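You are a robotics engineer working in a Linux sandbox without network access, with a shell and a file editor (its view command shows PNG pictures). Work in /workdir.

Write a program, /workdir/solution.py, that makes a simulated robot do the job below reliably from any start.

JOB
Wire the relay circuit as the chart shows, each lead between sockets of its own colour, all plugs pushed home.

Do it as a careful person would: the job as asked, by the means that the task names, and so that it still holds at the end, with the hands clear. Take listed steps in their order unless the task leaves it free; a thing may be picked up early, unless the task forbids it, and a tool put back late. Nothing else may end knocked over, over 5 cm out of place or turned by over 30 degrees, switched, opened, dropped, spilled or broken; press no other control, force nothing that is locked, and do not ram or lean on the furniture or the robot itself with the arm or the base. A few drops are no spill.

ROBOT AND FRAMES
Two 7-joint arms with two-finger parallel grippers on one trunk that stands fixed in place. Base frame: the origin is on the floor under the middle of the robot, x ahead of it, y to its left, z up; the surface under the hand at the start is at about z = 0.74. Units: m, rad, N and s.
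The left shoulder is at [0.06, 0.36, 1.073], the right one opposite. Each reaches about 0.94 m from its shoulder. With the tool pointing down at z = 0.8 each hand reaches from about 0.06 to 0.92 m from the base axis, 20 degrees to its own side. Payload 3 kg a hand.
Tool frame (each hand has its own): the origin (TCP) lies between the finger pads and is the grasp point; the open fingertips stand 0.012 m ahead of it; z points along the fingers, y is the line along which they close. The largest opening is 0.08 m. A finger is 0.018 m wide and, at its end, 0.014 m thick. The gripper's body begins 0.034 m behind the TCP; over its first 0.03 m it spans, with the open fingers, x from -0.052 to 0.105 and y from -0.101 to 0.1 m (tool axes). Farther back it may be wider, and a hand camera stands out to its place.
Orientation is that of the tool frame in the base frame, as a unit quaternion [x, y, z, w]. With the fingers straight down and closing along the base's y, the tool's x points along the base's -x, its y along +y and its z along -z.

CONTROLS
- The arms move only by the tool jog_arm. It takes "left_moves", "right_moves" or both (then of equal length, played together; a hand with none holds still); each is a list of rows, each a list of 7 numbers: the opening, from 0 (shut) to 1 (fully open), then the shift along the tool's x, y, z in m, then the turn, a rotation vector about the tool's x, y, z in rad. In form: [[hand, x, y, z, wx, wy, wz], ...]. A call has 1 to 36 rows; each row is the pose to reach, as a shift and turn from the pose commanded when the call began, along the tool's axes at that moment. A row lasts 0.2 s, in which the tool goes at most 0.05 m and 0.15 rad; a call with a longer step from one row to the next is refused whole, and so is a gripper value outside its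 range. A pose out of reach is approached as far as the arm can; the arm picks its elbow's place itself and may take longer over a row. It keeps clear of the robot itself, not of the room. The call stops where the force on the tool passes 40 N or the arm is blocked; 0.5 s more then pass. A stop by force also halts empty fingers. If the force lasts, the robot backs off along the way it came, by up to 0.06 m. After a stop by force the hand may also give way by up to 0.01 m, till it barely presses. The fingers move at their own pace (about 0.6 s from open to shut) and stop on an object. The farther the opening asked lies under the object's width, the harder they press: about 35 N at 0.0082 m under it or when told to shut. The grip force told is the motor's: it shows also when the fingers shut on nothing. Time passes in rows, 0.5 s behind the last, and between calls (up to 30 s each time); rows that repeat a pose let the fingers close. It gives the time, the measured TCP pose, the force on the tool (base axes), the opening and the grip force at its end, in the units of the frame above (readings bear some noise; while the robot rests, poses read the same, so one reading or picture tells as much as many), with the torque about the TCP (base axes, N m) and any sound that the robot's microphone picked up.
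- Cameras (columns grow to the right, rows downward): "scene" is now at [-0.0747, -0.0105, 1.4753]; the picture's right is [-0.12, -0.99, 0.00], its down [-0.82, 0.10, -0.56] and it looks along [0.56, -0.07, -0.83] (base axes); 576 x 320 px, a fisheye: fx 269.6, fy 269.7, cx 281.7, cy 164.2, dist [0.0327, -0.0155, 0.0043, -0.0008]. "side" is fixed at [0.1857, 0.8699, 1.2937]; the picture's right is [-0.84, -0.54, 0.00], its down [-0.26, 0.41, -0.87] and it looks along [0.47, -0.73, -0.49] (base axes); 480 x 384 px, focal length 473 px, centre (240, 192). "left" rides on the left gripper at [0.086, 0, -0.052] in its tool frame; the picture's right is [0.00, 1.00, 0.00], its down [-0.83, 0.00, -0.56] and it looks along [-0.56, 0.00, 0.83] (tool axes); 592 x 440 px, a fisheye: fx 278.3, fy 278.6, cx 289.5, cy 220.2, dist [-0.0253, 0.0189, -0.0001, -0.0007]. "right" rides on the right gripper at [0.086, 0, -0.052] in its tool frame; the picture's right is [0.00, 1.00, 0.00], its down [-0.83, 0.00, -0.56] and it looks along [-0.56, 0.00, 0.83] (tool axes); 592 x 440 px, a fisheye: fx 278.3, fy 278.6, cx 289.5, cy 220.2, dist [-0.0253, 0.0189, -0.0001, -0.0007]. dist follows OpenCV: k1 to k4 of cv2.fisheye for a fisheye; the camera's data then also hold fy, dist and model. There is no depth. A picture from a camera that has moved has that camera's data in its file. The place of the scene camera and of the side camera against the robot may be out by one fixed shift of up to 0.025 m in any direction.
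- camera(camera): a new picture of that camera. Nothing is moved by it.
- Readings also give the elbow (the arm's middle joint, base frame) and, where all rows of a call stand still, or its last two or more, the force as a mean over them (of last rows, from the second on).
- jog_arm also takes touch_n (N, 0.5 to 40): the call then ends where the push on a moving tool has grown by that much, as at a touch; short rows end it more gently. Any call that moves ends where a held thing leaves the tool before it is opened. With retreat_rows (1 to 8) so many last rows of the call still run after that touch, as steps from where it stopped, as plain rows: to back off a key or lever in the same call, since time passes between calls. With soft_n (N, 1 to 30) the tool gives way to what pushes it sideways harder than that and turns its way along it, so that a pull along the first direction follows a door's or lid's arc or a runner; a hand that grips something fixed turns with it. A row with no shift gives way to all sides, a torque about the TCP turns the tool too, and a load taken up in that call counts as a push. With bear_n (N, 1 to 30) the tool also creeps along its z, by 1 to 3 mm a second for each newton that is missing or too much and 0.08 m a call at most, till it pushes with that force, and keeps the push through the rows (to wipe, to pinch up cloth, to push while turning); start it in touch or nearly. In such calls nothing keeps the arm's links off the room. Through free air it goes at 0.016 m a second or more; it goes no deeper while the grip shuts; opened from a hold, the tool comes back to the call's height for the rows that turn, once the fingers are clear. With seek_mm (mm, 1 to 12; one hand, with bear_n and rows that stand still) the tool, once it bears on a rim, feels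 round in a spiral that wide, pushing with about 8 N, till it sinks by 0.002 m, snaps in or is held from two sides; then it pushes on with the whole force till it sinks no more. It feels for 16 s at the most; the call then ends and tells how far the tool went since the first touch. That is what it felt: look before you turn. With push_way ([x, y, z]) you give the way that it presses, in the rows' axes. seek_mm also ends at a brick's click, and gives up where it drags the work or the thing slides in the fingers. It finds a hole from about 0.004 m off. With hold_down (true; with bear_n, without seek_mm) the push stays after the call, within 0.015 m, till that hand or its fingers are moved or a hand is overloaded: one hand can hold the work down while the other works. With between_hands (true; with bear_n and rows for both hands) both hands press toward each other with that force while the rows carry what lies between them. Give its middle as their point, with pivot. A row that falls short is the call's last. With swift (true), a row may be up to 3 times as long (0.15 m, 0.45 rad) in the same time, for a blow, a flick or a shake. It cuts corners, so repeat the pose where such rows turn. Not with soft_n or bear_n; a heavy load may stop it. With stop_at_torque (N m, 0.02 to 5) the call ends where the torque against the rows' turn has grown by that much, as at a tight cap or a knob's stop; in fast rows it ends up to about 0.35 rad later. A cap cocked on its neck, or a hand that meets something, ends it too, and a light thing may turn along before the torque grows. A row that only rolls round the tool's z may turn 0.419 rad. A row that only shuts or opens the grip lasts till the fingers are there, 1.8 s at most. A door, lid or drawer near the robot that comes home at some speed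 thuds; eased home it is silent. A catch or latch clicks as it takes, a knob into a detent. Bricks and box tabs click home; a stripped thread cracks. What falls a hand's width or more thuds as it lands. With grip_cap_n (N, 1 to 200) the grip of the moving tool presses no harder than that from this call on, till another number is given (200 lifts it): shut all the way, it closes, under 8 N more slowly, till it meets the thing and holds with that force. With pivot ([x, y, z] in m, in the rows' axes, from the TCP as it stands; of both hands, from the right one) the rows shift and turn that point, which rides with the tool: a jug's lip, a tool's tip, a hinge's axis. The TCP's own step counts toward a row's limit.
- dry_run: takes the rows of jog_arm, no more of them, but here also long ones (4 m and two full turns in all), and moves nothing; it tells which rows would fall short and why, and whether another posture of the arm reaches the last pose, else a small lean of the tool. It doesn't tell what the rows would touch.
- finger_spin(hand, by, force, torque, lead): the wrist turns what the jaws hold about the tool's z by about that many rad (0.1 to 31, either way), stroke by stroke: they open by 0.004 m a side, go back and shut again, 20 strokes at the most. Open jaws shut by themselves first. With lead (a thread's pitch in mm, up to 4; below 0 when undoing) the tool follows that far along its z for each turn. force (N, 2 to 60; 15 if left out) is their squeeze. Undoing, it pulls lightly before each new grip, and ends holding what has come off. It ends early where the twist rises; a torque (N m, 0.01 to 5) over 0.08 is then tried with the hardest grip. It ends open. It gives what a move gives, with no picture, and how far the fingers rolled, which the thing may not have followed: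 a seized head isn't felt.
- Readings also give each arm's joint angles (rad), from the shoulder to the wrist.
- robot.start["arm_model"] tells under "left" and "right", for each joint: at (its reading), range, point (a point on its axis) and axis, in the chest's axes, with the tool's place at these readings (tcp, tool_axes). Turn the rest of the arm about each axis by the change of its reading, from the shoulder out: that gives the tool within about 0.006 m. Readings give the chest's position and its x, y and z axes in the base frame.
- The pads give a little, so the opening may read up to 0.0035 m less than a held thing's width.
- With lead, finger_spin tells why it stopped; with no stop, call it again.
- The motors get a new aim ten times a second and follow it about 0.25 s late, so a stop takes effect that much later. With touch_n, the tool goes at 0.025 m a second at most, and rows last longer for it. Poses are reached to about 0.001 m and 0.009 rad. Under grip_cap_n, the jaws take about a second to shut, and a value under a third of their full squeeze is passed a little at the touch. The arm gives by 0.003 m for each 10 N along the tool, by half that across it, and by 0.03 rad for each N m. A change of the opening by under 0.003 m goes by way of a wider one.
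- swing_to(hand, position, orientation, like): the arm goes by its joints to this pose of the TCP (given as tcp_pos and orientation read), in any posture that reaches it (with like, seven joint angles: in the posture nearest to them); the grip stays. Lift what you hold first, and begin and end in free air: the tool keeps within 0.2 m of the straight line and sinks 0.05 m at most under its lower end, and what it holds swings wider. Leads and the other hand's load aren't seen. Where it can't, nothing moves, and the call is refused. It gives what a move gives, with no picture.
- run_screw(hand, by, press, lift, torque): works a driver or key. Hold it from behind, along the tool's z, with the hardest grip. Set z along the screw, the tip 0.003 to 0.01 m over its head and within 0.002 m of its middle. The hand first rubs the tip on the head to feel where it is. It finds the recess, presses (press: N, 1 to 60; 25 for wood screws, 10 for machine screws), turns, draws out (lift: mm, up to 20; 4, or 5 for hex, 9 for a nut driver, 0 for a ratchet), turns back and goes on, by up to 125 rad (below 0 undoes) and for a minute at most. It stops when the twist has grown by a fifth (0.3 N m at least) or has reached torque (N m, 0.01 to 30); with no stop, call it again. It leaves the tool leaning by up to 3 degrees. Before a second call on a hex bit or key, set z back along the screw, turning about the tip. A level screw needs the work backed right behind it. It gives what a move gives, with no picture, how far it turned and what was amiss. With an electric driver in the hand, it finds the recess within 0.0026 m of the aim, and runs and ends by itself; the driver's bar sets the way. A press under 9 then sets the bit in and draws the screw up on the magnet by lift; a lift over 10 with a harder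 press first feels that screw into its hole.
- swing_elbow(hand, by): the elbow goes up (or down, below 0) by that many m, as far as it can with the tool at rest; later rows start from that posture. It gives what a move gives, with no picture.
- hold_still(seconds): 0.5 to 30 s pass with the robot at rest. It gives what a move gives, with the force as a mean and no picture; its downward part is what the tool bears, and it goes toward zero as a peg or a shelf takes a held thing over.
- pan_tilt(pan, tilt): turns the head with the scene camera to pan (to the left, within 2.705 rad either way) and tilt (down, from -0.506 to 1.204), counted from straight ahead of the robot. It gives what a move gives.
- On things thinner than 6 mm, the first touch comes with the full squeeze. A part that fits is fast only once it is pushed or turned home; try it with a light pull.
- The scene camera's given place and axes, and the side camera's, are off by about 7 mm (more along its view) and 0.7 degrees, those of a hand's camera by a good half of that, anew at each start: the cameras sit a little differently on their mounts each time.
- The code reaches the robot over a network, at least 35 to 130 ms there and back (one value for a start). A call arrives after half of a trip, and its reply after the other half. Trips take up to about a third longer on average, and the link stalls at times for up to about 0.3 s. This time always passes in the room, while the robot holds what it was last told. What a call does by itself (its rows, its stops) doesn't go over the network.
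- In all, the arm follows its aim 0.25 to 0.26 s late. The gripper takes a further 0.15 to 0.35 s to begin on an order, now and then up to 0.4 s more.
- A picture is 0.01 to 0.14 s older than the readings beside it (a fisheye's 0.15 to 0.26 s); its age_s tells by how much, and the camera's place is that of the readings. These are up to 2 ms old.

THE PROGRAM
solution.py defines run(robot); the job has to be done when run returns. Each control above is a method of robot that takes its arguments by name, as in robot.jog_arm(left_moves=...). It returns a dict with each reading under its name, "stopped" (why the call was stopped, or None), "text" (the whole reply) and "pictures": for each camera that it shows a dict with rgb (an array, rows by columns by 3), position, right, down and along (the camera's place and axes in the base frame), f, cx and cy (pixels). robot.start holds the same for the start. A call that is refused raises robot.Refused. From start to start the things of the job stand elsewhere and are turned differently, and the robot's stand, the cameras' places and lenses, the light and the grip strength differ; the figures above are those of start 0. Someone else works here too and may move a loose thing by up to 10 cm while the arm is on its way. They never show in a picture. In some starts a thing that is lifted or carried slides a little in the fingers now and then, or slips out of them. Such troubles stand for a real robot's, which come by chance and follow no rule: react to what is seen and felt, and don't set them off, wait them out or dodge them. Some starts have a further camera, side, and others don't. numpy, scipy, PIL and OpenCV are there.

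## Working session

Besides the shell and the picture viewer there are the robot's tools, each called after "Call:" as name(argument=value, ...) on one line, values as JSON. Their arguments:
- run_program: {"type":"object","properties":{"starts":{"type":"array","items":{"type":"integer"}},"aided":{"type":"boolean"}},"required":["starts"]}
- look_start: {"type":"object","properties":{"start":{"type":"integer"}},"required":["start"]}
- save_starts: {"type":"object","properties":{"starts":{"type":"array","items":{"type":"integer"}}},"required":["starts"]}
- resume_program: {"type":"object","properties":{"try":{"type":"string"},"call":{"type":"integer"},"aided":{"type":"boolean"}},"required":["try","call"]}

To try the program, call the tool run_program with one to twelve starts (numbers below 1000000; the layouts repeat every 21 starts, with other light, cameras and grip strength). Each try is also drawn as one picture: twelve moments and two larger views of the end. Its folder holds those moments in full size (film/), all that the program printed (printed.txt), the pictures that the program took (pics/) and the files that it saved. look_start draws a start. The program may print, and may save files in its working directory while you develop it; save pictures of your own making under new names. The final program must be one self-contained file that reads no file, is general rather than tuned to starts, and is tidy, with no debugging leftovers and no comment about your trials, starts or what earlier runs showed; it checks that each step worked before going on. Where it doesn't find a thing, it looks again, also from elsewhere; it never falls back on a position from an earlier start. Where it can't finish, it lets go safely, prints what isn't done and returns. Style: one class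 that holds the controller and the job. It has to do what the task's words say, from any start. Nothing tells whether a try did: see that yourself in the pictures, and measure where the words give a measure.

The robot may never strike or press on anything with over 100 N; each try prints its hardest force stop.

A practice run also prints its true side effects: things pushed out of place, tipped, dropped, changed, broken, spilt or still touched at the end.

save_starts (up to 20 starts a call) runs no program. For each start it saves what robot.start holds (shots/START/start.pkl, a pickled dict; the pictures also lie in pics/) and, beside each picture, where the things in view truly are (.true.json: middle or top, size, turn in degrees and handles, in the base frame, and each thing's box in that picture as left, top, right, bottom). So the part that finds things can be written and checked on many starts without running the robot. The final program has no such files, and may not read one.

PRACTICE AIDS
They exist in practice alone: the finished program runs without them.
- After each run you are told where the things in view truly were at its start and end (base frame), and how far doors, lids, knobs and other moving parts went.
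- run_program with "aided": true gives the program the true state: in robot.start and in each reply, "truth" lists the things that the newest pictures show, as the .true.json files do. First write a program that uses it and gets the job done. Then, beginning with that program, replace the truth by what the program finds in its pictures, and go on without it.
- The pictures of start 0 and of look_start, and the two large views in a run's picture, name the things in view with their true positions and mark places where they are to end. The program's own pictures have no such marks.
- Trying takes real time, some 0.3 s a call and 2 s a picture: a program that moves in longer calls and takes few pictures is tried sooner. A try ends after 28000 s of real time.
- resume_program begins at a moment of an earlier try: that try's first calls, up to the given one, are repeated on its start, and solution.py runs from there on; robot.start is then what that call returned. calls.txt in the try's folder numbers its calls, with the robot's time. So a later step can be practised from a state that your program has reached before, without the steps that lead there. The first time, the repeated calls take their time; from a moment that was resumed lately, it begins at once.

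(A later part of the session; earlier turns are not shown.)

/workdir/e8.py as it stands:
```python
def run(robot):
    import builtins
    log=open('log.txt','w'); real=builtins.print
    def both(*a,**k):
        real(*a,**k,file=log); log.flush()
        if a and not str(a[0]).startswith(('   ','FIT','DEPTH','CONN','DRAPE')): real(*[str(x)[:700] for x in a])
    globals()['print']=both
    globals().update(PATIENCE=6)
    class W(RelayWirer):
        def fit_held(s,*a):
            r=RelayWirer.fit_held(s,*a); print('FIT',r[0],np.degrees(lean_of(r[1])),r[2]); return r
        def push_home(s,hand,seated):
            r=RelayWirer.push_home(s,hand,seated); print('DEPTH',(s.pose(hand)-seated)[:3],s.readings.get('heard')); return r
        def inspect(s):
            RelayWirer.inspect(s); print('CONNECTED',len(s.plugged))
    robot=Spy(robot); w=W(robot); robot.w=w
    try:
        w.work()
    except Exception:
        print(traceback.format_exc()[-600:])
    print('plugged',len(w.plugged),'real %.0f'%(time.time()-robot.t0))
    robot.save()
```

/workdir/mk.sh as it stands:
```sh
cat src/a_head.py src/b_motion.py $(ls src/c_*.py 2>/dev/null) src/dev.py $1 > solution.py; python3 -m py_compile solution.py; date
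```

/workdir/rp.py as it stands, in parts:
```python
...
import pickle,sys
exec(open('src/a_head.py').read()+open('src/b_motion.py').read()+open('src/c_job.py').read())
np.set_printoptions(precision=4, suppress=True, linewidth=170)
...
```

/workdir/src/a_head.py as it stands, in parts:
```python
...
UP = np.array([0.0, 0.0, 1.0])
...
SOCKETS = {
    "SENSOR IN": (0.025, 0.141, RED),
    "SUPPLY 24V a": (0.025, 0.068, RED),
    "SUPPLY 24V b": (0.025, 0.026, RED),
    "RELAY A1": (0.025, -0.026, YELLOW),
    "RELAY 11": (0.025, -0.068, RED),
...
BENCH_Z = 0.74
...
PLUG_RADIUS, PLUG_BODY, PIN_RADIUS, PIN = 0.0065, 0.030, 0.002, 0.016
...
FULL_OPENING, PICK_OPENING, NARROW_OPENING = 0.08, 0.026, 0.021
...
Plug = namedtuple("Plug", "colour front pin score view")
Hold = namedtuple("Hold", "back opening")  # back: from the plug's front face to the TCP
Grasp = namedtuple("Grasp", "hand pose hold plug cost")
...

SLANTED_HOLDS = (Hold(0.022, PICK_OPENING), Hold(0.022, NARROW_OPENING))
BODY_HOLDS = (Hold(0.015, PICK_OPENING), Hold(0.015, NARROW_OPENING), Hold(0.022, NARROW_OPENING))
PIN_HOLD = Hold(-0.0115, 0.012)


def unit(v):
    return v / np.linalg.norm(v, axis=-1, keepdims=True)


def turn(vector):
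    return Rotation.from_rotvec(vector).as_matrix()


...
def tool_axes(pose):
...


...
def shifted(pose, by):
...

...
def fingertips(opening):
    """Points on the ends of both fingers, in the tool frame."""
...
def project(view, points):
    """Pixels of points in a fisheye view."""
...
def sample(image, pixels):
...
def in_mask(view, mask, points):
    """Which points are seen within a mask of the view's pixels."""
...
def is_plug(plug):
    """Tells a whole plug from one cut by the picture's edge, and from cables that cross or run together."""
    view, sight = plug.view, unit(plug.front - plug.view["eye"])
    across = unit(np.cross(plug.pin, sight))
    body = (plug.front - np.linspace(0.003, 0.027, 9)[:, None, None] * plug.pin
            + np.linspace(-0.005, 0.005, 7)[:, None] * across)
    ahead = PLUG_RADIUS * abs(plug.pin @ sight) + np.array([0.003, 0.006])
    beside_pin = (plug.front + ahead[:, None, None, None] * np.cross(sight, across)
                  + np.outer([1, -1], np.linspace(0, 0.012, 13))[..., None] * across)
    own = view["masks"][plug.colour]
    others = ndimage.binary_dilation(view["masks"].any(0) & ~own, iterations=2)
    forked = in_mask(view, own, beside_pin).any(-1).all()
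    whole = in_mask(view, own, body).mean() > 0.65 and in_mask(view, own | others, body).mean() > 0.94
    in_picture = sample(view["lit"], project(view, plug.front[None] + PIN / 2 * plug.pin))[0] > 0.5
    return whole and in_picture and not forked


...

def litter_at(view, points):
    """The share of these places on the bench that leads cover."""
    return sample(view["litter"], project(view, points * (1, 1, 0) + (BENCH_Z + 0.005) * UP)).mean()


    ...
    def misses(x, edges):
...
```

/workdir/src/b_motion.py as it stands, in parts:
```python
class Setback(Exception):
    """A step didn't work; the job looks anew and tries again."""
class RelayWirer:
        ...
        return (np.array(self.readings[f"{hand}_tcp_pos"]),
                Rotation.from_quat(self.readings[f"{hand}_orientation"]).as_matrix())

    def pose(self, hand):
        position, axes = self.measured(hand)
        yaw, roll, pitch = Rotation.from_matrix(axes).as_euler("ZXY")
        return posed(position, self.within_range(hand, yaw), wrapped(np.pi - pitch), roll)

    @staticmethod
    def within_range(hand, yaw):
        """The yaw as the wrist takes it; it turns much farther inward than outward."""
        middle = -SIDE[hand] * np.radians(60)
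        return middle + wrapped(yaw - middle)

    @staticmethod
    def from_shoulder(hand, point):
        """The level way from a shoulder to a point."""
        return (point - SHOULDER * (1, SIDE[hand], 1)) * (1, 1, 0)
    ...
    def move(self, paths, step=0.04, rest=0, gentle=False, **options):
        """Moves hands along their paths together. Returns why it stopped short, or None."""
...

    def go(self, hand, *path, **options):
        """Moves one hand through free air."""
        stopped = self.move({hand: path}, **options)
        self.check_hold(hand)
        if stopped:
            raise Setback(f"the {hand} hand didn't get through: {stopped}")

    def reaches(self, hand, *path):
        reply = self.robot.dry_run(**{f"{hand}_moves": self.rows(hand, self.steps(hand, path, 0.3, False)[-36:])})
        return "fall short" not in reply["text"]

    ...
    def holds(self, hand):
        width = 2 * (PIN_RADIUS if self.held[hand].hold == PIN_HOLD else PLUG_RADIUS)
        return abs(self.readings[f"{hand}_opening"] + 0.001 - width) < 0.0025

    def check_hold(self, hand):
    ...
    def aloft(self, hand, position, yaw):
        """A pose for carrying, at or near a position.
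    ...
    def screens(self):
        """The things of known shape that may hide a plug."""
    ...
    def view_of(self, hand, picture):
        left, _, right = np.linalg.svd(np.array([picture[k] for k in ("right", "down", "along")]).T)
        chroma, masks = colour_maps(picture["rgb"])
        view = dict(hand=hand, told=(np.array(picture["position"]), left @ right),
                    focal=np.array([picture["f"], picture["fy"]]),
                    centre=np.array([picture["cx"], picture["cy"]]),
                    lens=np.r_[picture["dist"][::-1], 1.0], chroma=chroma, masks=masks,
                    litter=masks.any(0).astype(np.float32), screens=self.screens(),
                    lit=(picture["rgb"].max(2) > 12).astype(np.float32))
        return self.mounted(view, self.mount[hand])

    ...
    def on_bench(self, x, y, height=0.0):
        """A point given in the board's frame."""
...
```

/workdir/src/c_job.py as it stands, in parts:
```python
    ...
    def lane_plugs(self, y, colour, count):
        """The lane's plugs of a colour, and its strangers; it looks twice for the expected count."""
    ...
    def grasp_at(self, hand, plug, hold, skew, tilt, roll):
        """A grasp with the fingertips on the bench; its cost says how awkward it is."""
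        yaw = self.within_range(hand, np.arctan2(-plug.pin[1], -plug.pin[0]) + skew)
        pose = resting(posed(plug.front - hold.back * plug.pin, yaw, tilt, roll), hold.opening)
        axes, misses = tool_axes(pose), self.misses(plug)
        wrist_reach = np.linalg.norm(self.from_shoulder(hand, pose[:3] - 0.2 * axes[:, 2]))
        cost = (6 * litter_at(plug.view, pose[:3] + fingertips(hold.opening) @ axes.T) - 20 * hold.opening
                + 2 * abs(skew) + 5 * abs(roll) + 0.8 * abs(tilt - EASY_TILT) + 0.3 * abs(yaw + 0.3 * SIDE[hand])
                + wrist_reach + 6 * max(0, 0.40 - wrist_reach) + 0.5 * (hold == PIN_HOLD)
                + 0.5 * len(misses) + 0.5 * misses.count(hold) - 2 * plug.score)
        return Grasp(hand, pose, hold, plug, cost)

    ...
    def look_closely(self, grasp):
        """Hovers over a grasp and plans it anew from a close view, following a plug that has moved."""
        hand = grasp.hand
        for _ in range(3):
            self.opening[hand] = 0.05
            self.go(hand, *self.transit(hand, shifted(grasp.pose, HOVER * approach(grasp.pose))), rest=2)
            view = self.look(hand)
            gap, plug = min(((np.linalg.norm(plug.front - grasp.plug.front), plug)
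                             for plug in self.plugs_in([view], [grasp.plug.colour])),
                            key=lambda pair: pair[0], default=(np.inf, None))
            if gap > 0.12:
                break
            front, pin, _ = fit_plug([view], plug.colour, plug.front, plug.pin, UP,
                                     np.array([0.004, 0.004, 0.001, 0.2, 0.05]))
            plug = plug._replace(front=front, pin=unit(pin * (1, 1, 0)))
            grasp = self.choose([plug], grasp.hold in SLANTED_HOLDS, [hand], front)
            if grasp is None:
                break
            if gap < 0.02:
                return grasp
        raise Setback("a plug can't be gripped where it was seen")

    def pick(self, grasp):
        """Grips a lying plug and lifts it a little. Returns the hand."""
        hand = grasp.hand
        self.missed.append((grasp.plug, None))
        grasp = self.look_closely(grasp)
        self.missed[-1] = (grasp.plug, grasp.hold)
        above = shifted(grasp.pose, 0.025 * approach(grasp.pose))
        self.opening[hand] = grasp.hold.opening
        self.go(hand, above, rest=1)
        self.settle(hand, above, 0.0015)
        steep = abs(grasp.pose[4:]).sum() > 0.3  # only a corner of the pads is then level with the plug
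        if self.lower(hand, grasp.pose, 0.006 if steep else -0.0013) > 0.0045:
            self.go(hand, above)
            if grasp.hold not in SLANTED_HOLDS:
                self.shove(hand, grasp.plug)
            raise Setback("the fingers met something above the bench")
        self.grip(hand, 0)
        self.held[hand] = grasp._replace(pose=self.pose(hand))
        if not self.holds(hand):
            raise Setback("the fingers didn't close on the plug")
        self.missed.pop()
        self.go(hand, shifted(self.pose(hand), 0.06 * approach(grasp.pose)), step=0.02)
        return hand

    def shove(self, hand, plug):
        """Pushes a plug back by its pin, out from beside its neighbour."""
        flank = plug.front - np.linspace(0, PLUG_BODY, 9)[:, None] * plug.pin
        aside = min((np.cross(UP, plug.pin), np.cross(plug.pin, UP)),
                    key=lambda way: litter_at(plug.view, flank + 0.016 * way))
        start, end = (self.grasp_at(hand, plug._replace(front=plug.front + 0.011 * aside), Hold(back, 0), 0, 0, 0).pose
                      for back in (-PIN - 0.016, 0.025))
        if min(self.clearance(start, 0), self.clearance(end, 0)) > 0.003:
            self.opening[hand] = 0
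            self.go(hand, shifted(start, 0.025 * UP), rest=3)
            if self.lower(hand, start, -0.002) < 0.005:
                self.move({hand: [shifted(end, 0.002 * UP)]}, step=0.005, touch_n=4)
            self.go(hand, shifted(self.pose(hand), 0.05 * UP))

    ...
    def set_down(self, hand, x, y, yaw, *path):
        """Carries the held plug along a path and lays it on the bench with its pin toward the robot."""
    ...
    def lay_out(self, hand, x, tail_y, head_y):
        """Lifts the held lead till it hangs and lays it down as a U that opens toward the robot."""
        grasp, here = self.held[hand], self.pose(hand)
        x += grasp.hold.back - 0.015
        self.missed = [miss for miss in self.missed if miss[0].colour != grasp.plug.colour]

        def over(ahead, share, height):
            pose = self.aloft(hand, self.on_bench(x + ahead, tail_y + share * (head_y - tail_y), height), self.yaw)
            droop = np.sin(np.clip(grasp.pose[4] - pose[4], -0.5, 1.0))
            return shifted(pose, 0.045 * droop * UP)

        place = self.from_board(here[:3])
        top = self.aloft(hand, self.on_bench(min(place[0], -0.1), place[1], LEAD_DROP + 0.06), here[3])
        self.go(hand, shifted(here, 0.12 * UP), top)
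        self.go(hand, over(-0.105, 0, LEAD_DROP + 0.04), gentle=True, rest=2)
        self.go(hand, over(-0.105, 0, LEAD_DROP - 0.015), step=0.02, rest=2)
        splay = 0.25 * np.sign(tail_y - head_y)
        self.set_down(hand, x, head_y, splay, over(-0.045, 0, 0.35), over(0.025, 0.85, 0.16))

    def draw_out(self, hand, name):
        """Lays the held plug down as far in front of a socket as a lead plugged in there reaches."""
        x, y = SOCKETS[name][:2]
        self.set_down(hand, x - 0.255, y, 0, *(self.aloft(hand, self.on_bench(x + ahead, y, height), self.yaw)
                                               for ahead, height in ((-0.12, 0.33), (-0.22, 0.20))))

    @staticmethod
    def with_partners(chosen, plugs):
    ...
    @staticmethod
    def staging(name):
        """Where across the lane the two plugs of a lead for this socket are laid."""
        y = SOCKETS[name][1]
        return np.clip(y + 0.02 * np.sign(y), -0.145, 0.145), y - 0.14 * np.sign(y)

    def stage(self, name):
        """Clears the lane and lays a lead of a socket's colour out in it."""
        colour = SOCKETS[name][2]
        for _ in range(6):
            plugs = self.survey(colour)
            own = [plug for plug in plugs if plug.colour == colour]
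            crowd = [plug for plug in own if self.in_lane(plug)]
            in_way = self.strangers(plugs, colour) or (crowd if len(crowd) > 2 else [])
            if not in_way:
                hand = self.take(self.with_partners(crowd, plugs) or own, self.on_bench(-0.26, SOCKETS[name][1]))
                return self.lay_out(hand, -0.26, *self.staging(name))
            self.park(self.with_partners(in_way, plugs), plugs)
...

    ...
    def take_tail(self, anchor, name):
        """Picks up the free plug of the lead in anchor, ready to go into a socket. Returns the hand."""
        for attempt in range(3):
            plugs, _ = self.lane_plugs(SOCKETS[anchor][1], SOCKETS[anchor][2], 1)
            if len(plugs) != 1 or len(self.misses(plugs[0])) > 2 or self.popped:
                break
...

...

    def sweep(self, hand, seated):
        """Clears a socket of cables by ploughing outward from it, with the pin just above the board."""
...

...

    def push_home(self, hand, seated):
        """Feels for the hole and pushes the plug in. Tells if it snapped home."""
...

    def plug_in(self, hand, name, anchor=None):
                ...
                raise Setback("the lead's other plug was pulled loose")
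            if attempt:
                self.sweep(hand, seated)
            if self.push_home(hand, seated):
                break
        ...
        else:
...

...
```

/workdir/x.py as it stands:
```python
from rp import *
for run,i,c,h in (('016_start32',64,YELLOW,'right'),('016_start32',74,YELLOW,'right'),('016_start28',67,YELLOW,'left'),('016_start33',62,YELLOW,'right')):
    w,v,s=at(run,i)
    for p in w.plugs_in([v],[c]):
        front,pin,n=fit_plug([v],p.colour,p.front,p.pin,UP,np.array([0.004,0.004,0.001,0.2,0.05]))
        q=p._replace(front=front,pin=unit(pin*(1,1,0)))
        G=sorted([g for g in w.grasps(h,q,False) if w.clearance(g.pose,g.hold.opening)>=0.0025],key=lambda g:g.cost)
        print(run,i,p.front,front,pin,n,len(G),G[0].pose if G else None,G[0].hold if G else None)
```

View /workdir/v/a.png

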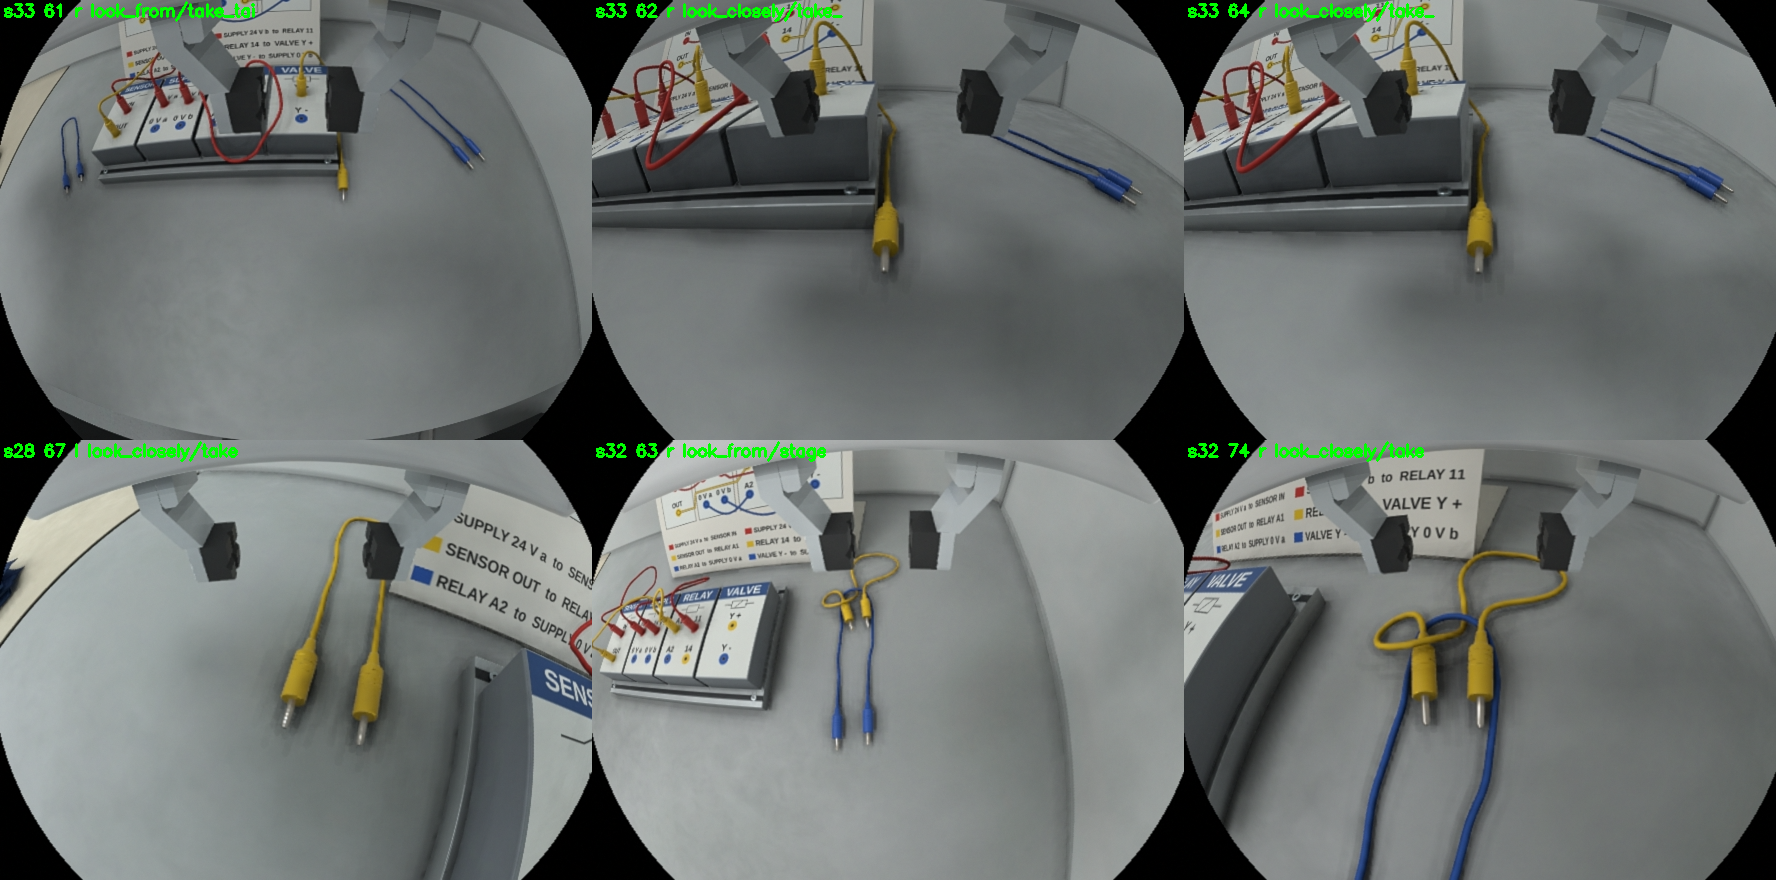

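```bash
cd /workdir && sed -n 320,328p runs/016_start32/calls.txt; ls runs/016_start32/pics | sed -n 125,135p
```

```text
320 510.2 s dry_run
321 513.0 s jog_arm
322 513.0 s camera
323 516.1 s jog_arm
324 518.0 s jog_arm
325 518.1 s camera
326 518.2 s camera
327 520.1 s jog_arm
328 520.2 s camera
342_right.json
342_right.png
346_right.json
346_right.png
357_left.json
357_left.png
358_right.json
358_right.png
360_left.json
360_left.png
361_right.json
```

```bash
cd /workdir && python3 ls.py 016; mkdir -p old/v4 && cp src/* e8.py old/v4/ && cat > ed.py <<'EOF'
def sub(path, old, new):
    s=open(path).read()
    assert s.count(old)==1, (path, old, s.count(old))
    open(path,'w').write(s.replace(old,new))
def between(path, a, b, new):
    s=open(path).read(); i=s.index(a); j=s.index(b,i); open(path,'w').write(s[:i]+new+s[j:])
A,B,C='src/a_head.py','src/b_motion.py','src/c_job.py'
EOF
python3 - <<'EOF'
from ed import *
sub(A,'''Hold = namedtuple("Hold", "back opening")  # back: from the plug's front face to the TCP''',
'''Hold = namedtuple("Hold", "back opening slanted", defaults=[False])  # back: from the plug's face to the TCP''')
sub(A,'SLANTED_HOLDS = (Hold(0.022, PICK_OPENING), Hold(0.022, NARROW_OPENING))','SLANTED_HOLDS = (Hold(0.022, PICK_OPENING, True), Hold(0.022, NARROW_OPENING, True))')
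sub(A,'''PIN_HOLD = Hold(-0.0115, 0.012)
''','''PIN_HOLD = Hold(-0.0115, 0.012)

# Paths in mm from a socket, in the board's axes, along which a pin ploughs cables away from it.
# They pass between the rows, clear of the plugs in the sockets next to it.
FURROWS = (
    ((0, 0), (-27, 12), (-27, 45), (-27, 12), (0, 0), (-27, -12), (-27, -45), (-27, -12), (0, 0), (20, 0), (0, 0)),
    ((22, -10), (-27, 12), (-60, 60), (-27, 12), (0, 0)),
    ((22, 10), (-27, -12), (-60, -60), (-27, -12), (0, 0)),
)
''')
sub(A,'''    own = view["masks"][plug.colour]
    others = ndimage.binary_dilation(view["masks"].any(0) & ~own, iterations=2)
''','''    own, others = view["masks"][plug.colour], view["others"][plug.colour]
''')
sub(A,'''and in_mask(view, own | others, body).mean() > 0.94''','''and in_mask(view, np.maximum(own, others), body).mean() > 0.94''')
sub(A,'''def litter_at(view, points):
    """The share of these places on the bench that leads cover."""
    return sample(view["litter"], project(view, points * (1, 1, 0) + (BENCH_Z + 0.005) * UP)).mean()
''','''def cover(view, mask, points):
    """The share of these places on the bench that a mask of the view covers."""
    return sample(mask, project(view, points * (1, 1, 0) + (BENCH_Z + 0.005) * UP)).mean()
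''')
sub(B,'''        view = dict(hand=hand,''','''        others = [ndimage.binary_dilation(masks.any(0) & ~mask, iterations=2) for mask in masks]
        view = dict(hand=hand,''')
sub(B,'''                    litter=masks.any(0).astype(np.float32), screens=self.screens(),
                    lit=(picture["rgb"].max(2) > 12).astype(np.float32))''','''                    others=np.float32(others), litter=np.float32(masks.any(0)),
                    lit=np.float32(picture["rgb"].max(2) > 12), screens=self.screens())''')
sub(B,'''        width = 2 * (PIN_RADIUS if self.held[hand].hold == PIN_HOLD else PLUG_RADIUS)
        return abs(self.readings[f"{hand}_opening"] + 0.001 - width) < 0.0025
''','''        narrowest = 2 * (PIN_RADIUS if self.held[hand].hold == PIN_HOLD else PLUG_RADIUS)
        return narrowest - 0.0035 < self.readings[f"{hand}_opening"] < 2 * PLUG_RADIUS + 0.0015
''')
sub(C,'''        axes, misses = tool_axes(pose), self.misses(plug)
''','''        view, axes, misses = plug.view, tool_axes(pose), self.misses(plug)
        trodden = cover(view, view["litter"], pose[:3] + fingertips(hold.opening) @ axes.T)
        pinched = cover(view, view["others"][plug.colour], pose[:3] + fingertips(0) @ axes.T)
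''')
sub(C,'''(6 * litter_at(plug.view, pose[:3] + fingertips(hold.opening) @ axes.T) - 20 * hold.opening''','''(6 * trodden + 4 * pinched - 20 * hold.opening''')
sub(C,'''key=lambda way: litter_at(plug.view, flank + 0.016 * way))''','''key=lambda way: cover(plug.view, plug.view["litter"], flank + 0.016 * way))''')
sub(C,'''grasp.hold in SLANTED_HOLDS, [hand]''','''grasp.hold.slanted, [hand]''')
sub(C,'''if grasp.hold not in SLANTED_HOLDS:''','''if not grasp.hold.slanted:''')
sub(C,'''        self.go(hand, shifted(here, 0.12 * UP), top)
''','''        self.go(hand, shifted(here, 0.12 * UP), top, roughly=True)
''')
between(B,'    def go(self','    def reaches(','''    def go(self, hand, *path, roughly=False, **options):
        """Moves one hand through free air; roughly, it need only go as far as it reaches."""
        stopped = self.move({hand: path}, **options)
        self.check_hold(hand)
        if stopped and not (roughly and stopped == "out of reach"):
            raise Setback(f"the {hand} hand didn't get through: {stopped}")

''')
between(C,'    def draw_out(','    @staticmethod\n    def with_partners','''    def draw_out(self, hand, name):
        """Lays the held plug down as far in front of a socket as a lead plugged in there reaches."""
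        x, y = SOCKETS[name][:2]
        self.set_down(hand, -0.275, y, 0, *(self.aloft(hand, self.on_bench(x + ahead, y, height), self.yaw)
                                            for ahead, height in ((-0.12, 0.33), (-0.23, 0.20))))

''')
between(C,'    def staging(','    def stage(','''    def staging(name):
        """Where across the lane the second and the first plug of a lead for this socket are laid.

        The cable keeps its bend to the left, the way in which the lead will run on the board.
        """
        y = max(SOCKETS[name][1] + 0.02, -0.02)
        return y, y - 0.15

''')
between(C,'    def sweep(','    def push_home(','''    def sweep(self, hand, seated, furrow):
        """Clears a socket of cables by ploughing along a furrow, with the pin just above the board."""
        path = [shifted(seated, turn(self.yaw * UP) @ [x / 1000, y / 1000, PIN + 0.002]) for x, y in furrow]
        self.go(hand, shifted(path[0], 0.018 * UP), path[0], step=0.01)
        if self.move({hand: path[1:]}, step=0.005, touch_n=4):
            self.go(hand, *(shifted(pose, 0.03 * UP) for pose in (self.pose(hand), path[-1])), step=0.01)

''')
sub(C,'''        for attempt in range(3):
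            self.go(hand, *path, station, step=0.03)''','''        for attempt, furrow in enumerate((None, *FURROWS)):
            self.go(hand, *path, station, step=0.03)''')
sub(C,'''            if attempt:
                self.sweep(hand, seated)
''','''            if furrow:
                self.sweep(hand, seated, furrow)
''')
sub(C,'''            plugs, _ = self.lane_plugs(SOCKETS[anchor][1], SOCKETS[anchor][2], 1)
''','''            y = (SOCKETS[anchor][1] + self.staging(anchor)[0]) / 2
            plugs, _ = self.lane_plugs(y, SOCKETS[anchor][2], 1)
''')
EOF
sed -i 's/PATIENCE=6/PATIENCE=8/' e8.py; sh mk.sh e8.py; grep -n "litter_at" solution.py; python3 x.py
```

```text
016 144 cols: start tail lean along below opening z fz
heads 74 [[38.6, 42.0, 45.5], [20.4, 22.1, 24.0], [6.0, 7.6, 9.2], [11.7, 12.0, 12.2], [14.9, 15.0, 15.1], [-0.0, 0.1, 0.3]]
tails 70 [[43.4, 45.6, 51.5], [16.8, 20.4, 22.4], [7.1, 8.9, 9.8], [11.6, 11.9, 12.1], [14.9, 15.0, 15.2], [-0.1, 0.2, 0.4]]
[[28.0, 1.0, 51.5, 17.4, 7.5, 11.6, 14.9, 0.1], [28.0, 1.0, 51.1, 18.5, 8.3, 11.9, 15.0, -0.1], [30.0, 1.0, 55.0, 18.5, 8.2, 12.1, 15.0, 0.2], [30.0, 0.0, 55.0, 19.9, 14.9, 12.2, 14.7, 0.0], [30.0, 0.0, 35.3, 22.1, 6.1, 12.4, 15.0, 0.1], [30.0, 0.0, 36.4, 21.5, 7.2, 12.0, 15.1, 0.0], [32.0, 1.0, 51.7, 16.2, 6.8, 11.8, 15.0, 0.2], [33.0, 0.0, 34.5, 19.9, 5.4, 12.3, 15.0, 0.4], [34.0, 1.0, 52.6, 18.4, 7.2, 11.6, 14.9, 0.7], [35.0, 1.0, 58.0, 18.4, 8.2, 12.0, 14.9, 0.1], [35.0, 0.0, 36.9, 22.4, 6.7, 12.1, 14.8, 0.2], [35.0, 1.0, 53.5, 19.8, 9.0, 11.9, 15.0, 0.2], [35.0, 1.0, 51.8, 18.1, 8.5, 11.4, 14.8, 0.1], [36.0, 1.0, 54.3, 19.1, 6.9, 11.9, 15.2, 0.6], [36.0, 1.0, 51.2, 17.6, 6.7, 11.8, 14.9, 0.2]]
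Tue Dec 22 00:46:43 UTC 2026
016_start32 64 [ 0.7108 -0.4042  0.7465] [ 0.7088 -0.4047  0.7508] [-0.9842 -0.1637  0.0675] [32] 128 [ 0.7305 -0.4011  0.7544  0.1648  0.3491  0.    ] Hold(back=0.022, opening=0.021, slanted=False)
016_start32 64 [ 0.7058 -0.3769  0.7465] [ 0.7046 -0.3779  0.7461] [-0.9422 -0.2914 -0.1655] [28] 78 [ 0.7256 -0.3714  0.7544  0.3     0.3491  0.    ] Hold(back=0.022, opening=0.021, slanted=False)
016_start32 74 [ 0.7096 -0.4056  0.7465] [ 0.71   -0.4064  0.7486] [-0.981  -0.1907  0.0357] [31] 128 [ 0.7316 -0.4022  0.752   0.192   0.      0.    ] Hold(back=0.022, opening=0.021, slanted=False)
016_start32 74 [ 0.7087 -0.3775  0.7465] [ 0.7048 -0.3778  0.7473] [-0.9452 -0.288  -0.1536] [26] 78 [ 0.7258 -0.3714  0.7544  0.2958  0.3491  0.    ] Hold(back=0.022, opening=0.021, slanted=False)
016_start28 67 [0.7129 0.2176 0.7465] [0.7145 0.2173 0.7446] [-0.9927 -0.1115  0.0462] [33] 18 [ 0.7291  0.2216  0.7574  0.1119  0.     -0.2094] Hold(back=0.015, opening=0.026, slanted=False)
016_start28 67 [0.7081 0.2539 0.7465] [0.7096 0.2553 0.7459] [-0.9877 -0.1339  0.081 ] [34] 49 [0.7314 0.2582 0.752  0.3966 0.     0.    ] Hold(back=0.022, opening=0.021, slanted=False)
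016_start33 62 [ 0.5461 -0.1263  0.7465] [ 0.5486 -0.1256  0.7446] [-0.9998  0.0199 -0.0031] [32] 1 [ 0.5371 -0.1254  0.7544 -0.0199  0.3491  0.    ] Hold(back=-0.0115, opening=0.012, slanted=False)
```

```bash
cd /workdir && ls && wc -l src/*.py solution.py && cat e8.py && cat mk.sh
```

```text
__pycache__
a1.py
a2.py
a3.py
an.py
b1.py
ba.pkl
boards.pkl
ch.py
crop.py
ds.pkl
ds.py
ds2.py
ds3.py
e1.py
e2.py
e3.py
e4.py
e5.py
e6.py
e7.py
e8.py
e9.py
ed.py
el.py
gcl.py
ge.py
geo.py
hv.py
ih.py
lg.sh
lib0.py
ls.py
mk.sh
mont.py
mv.py
off.py
old
per0.py
pics
pr.sh
rp.py
rs.py
runs
sb.sh
shots
slack.py
slack2.py
solution.py
src
start0
sv.py
t1.py
t2.py
t3.py
t4.py
t5.py
top.py
tr.py
v
x.py
   446 src/a_head.py
   279 src/b_motion.py
   492 src/c_job.py
    28 src/dev.py
  1267 solution.py
  2512 total
def run(robot):
    import builtins
    log=open('log.txt','w'); real=builtins.print
    def both(*a,**k):
        real(*a,**k,file=log); log.flush()
        if a and not str(a[0]).startswith(('   ','FIT','DEPTH','CONN','DRAPE')): real(*[str(x)[:700] for x in a])
    globals()['print']=both
    globals().update(PATIENCE=8)
    class W(RelayWirer):
        def fit_held(s,*a):
            r=RelayWirer.fit_held(s,*a); print('FIT',r[0],np.degrees(lean_of(r[1])),r[2]); return r
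        def push_home(s,hand,seated):
            r=RelayWirer.push_home(s,hand,seated); print('DEPTH',(s.pose(hand)-seated)[:3],s.readings.get('heard')); return r
        def inspect(s):
            RelayWirer.inspect(s); print('CONNECTED',len(s.plugged))
    robot=Spy(robot); w=W(robot); robot.w=w
    try:
        w.work()
    except Exception:
        print(traceback.format_exc()[-600:])
    print('plugged',len(w.plugged),'real %.0f'%(time.time()-robot.t0))
    robot.save()
cat src/a_head.py src/b_motion.py $(ls src/c_*.py 2>/dev/null) src/dev.py $1 > solution.py; python3 -m py_compile solution.py; date
```

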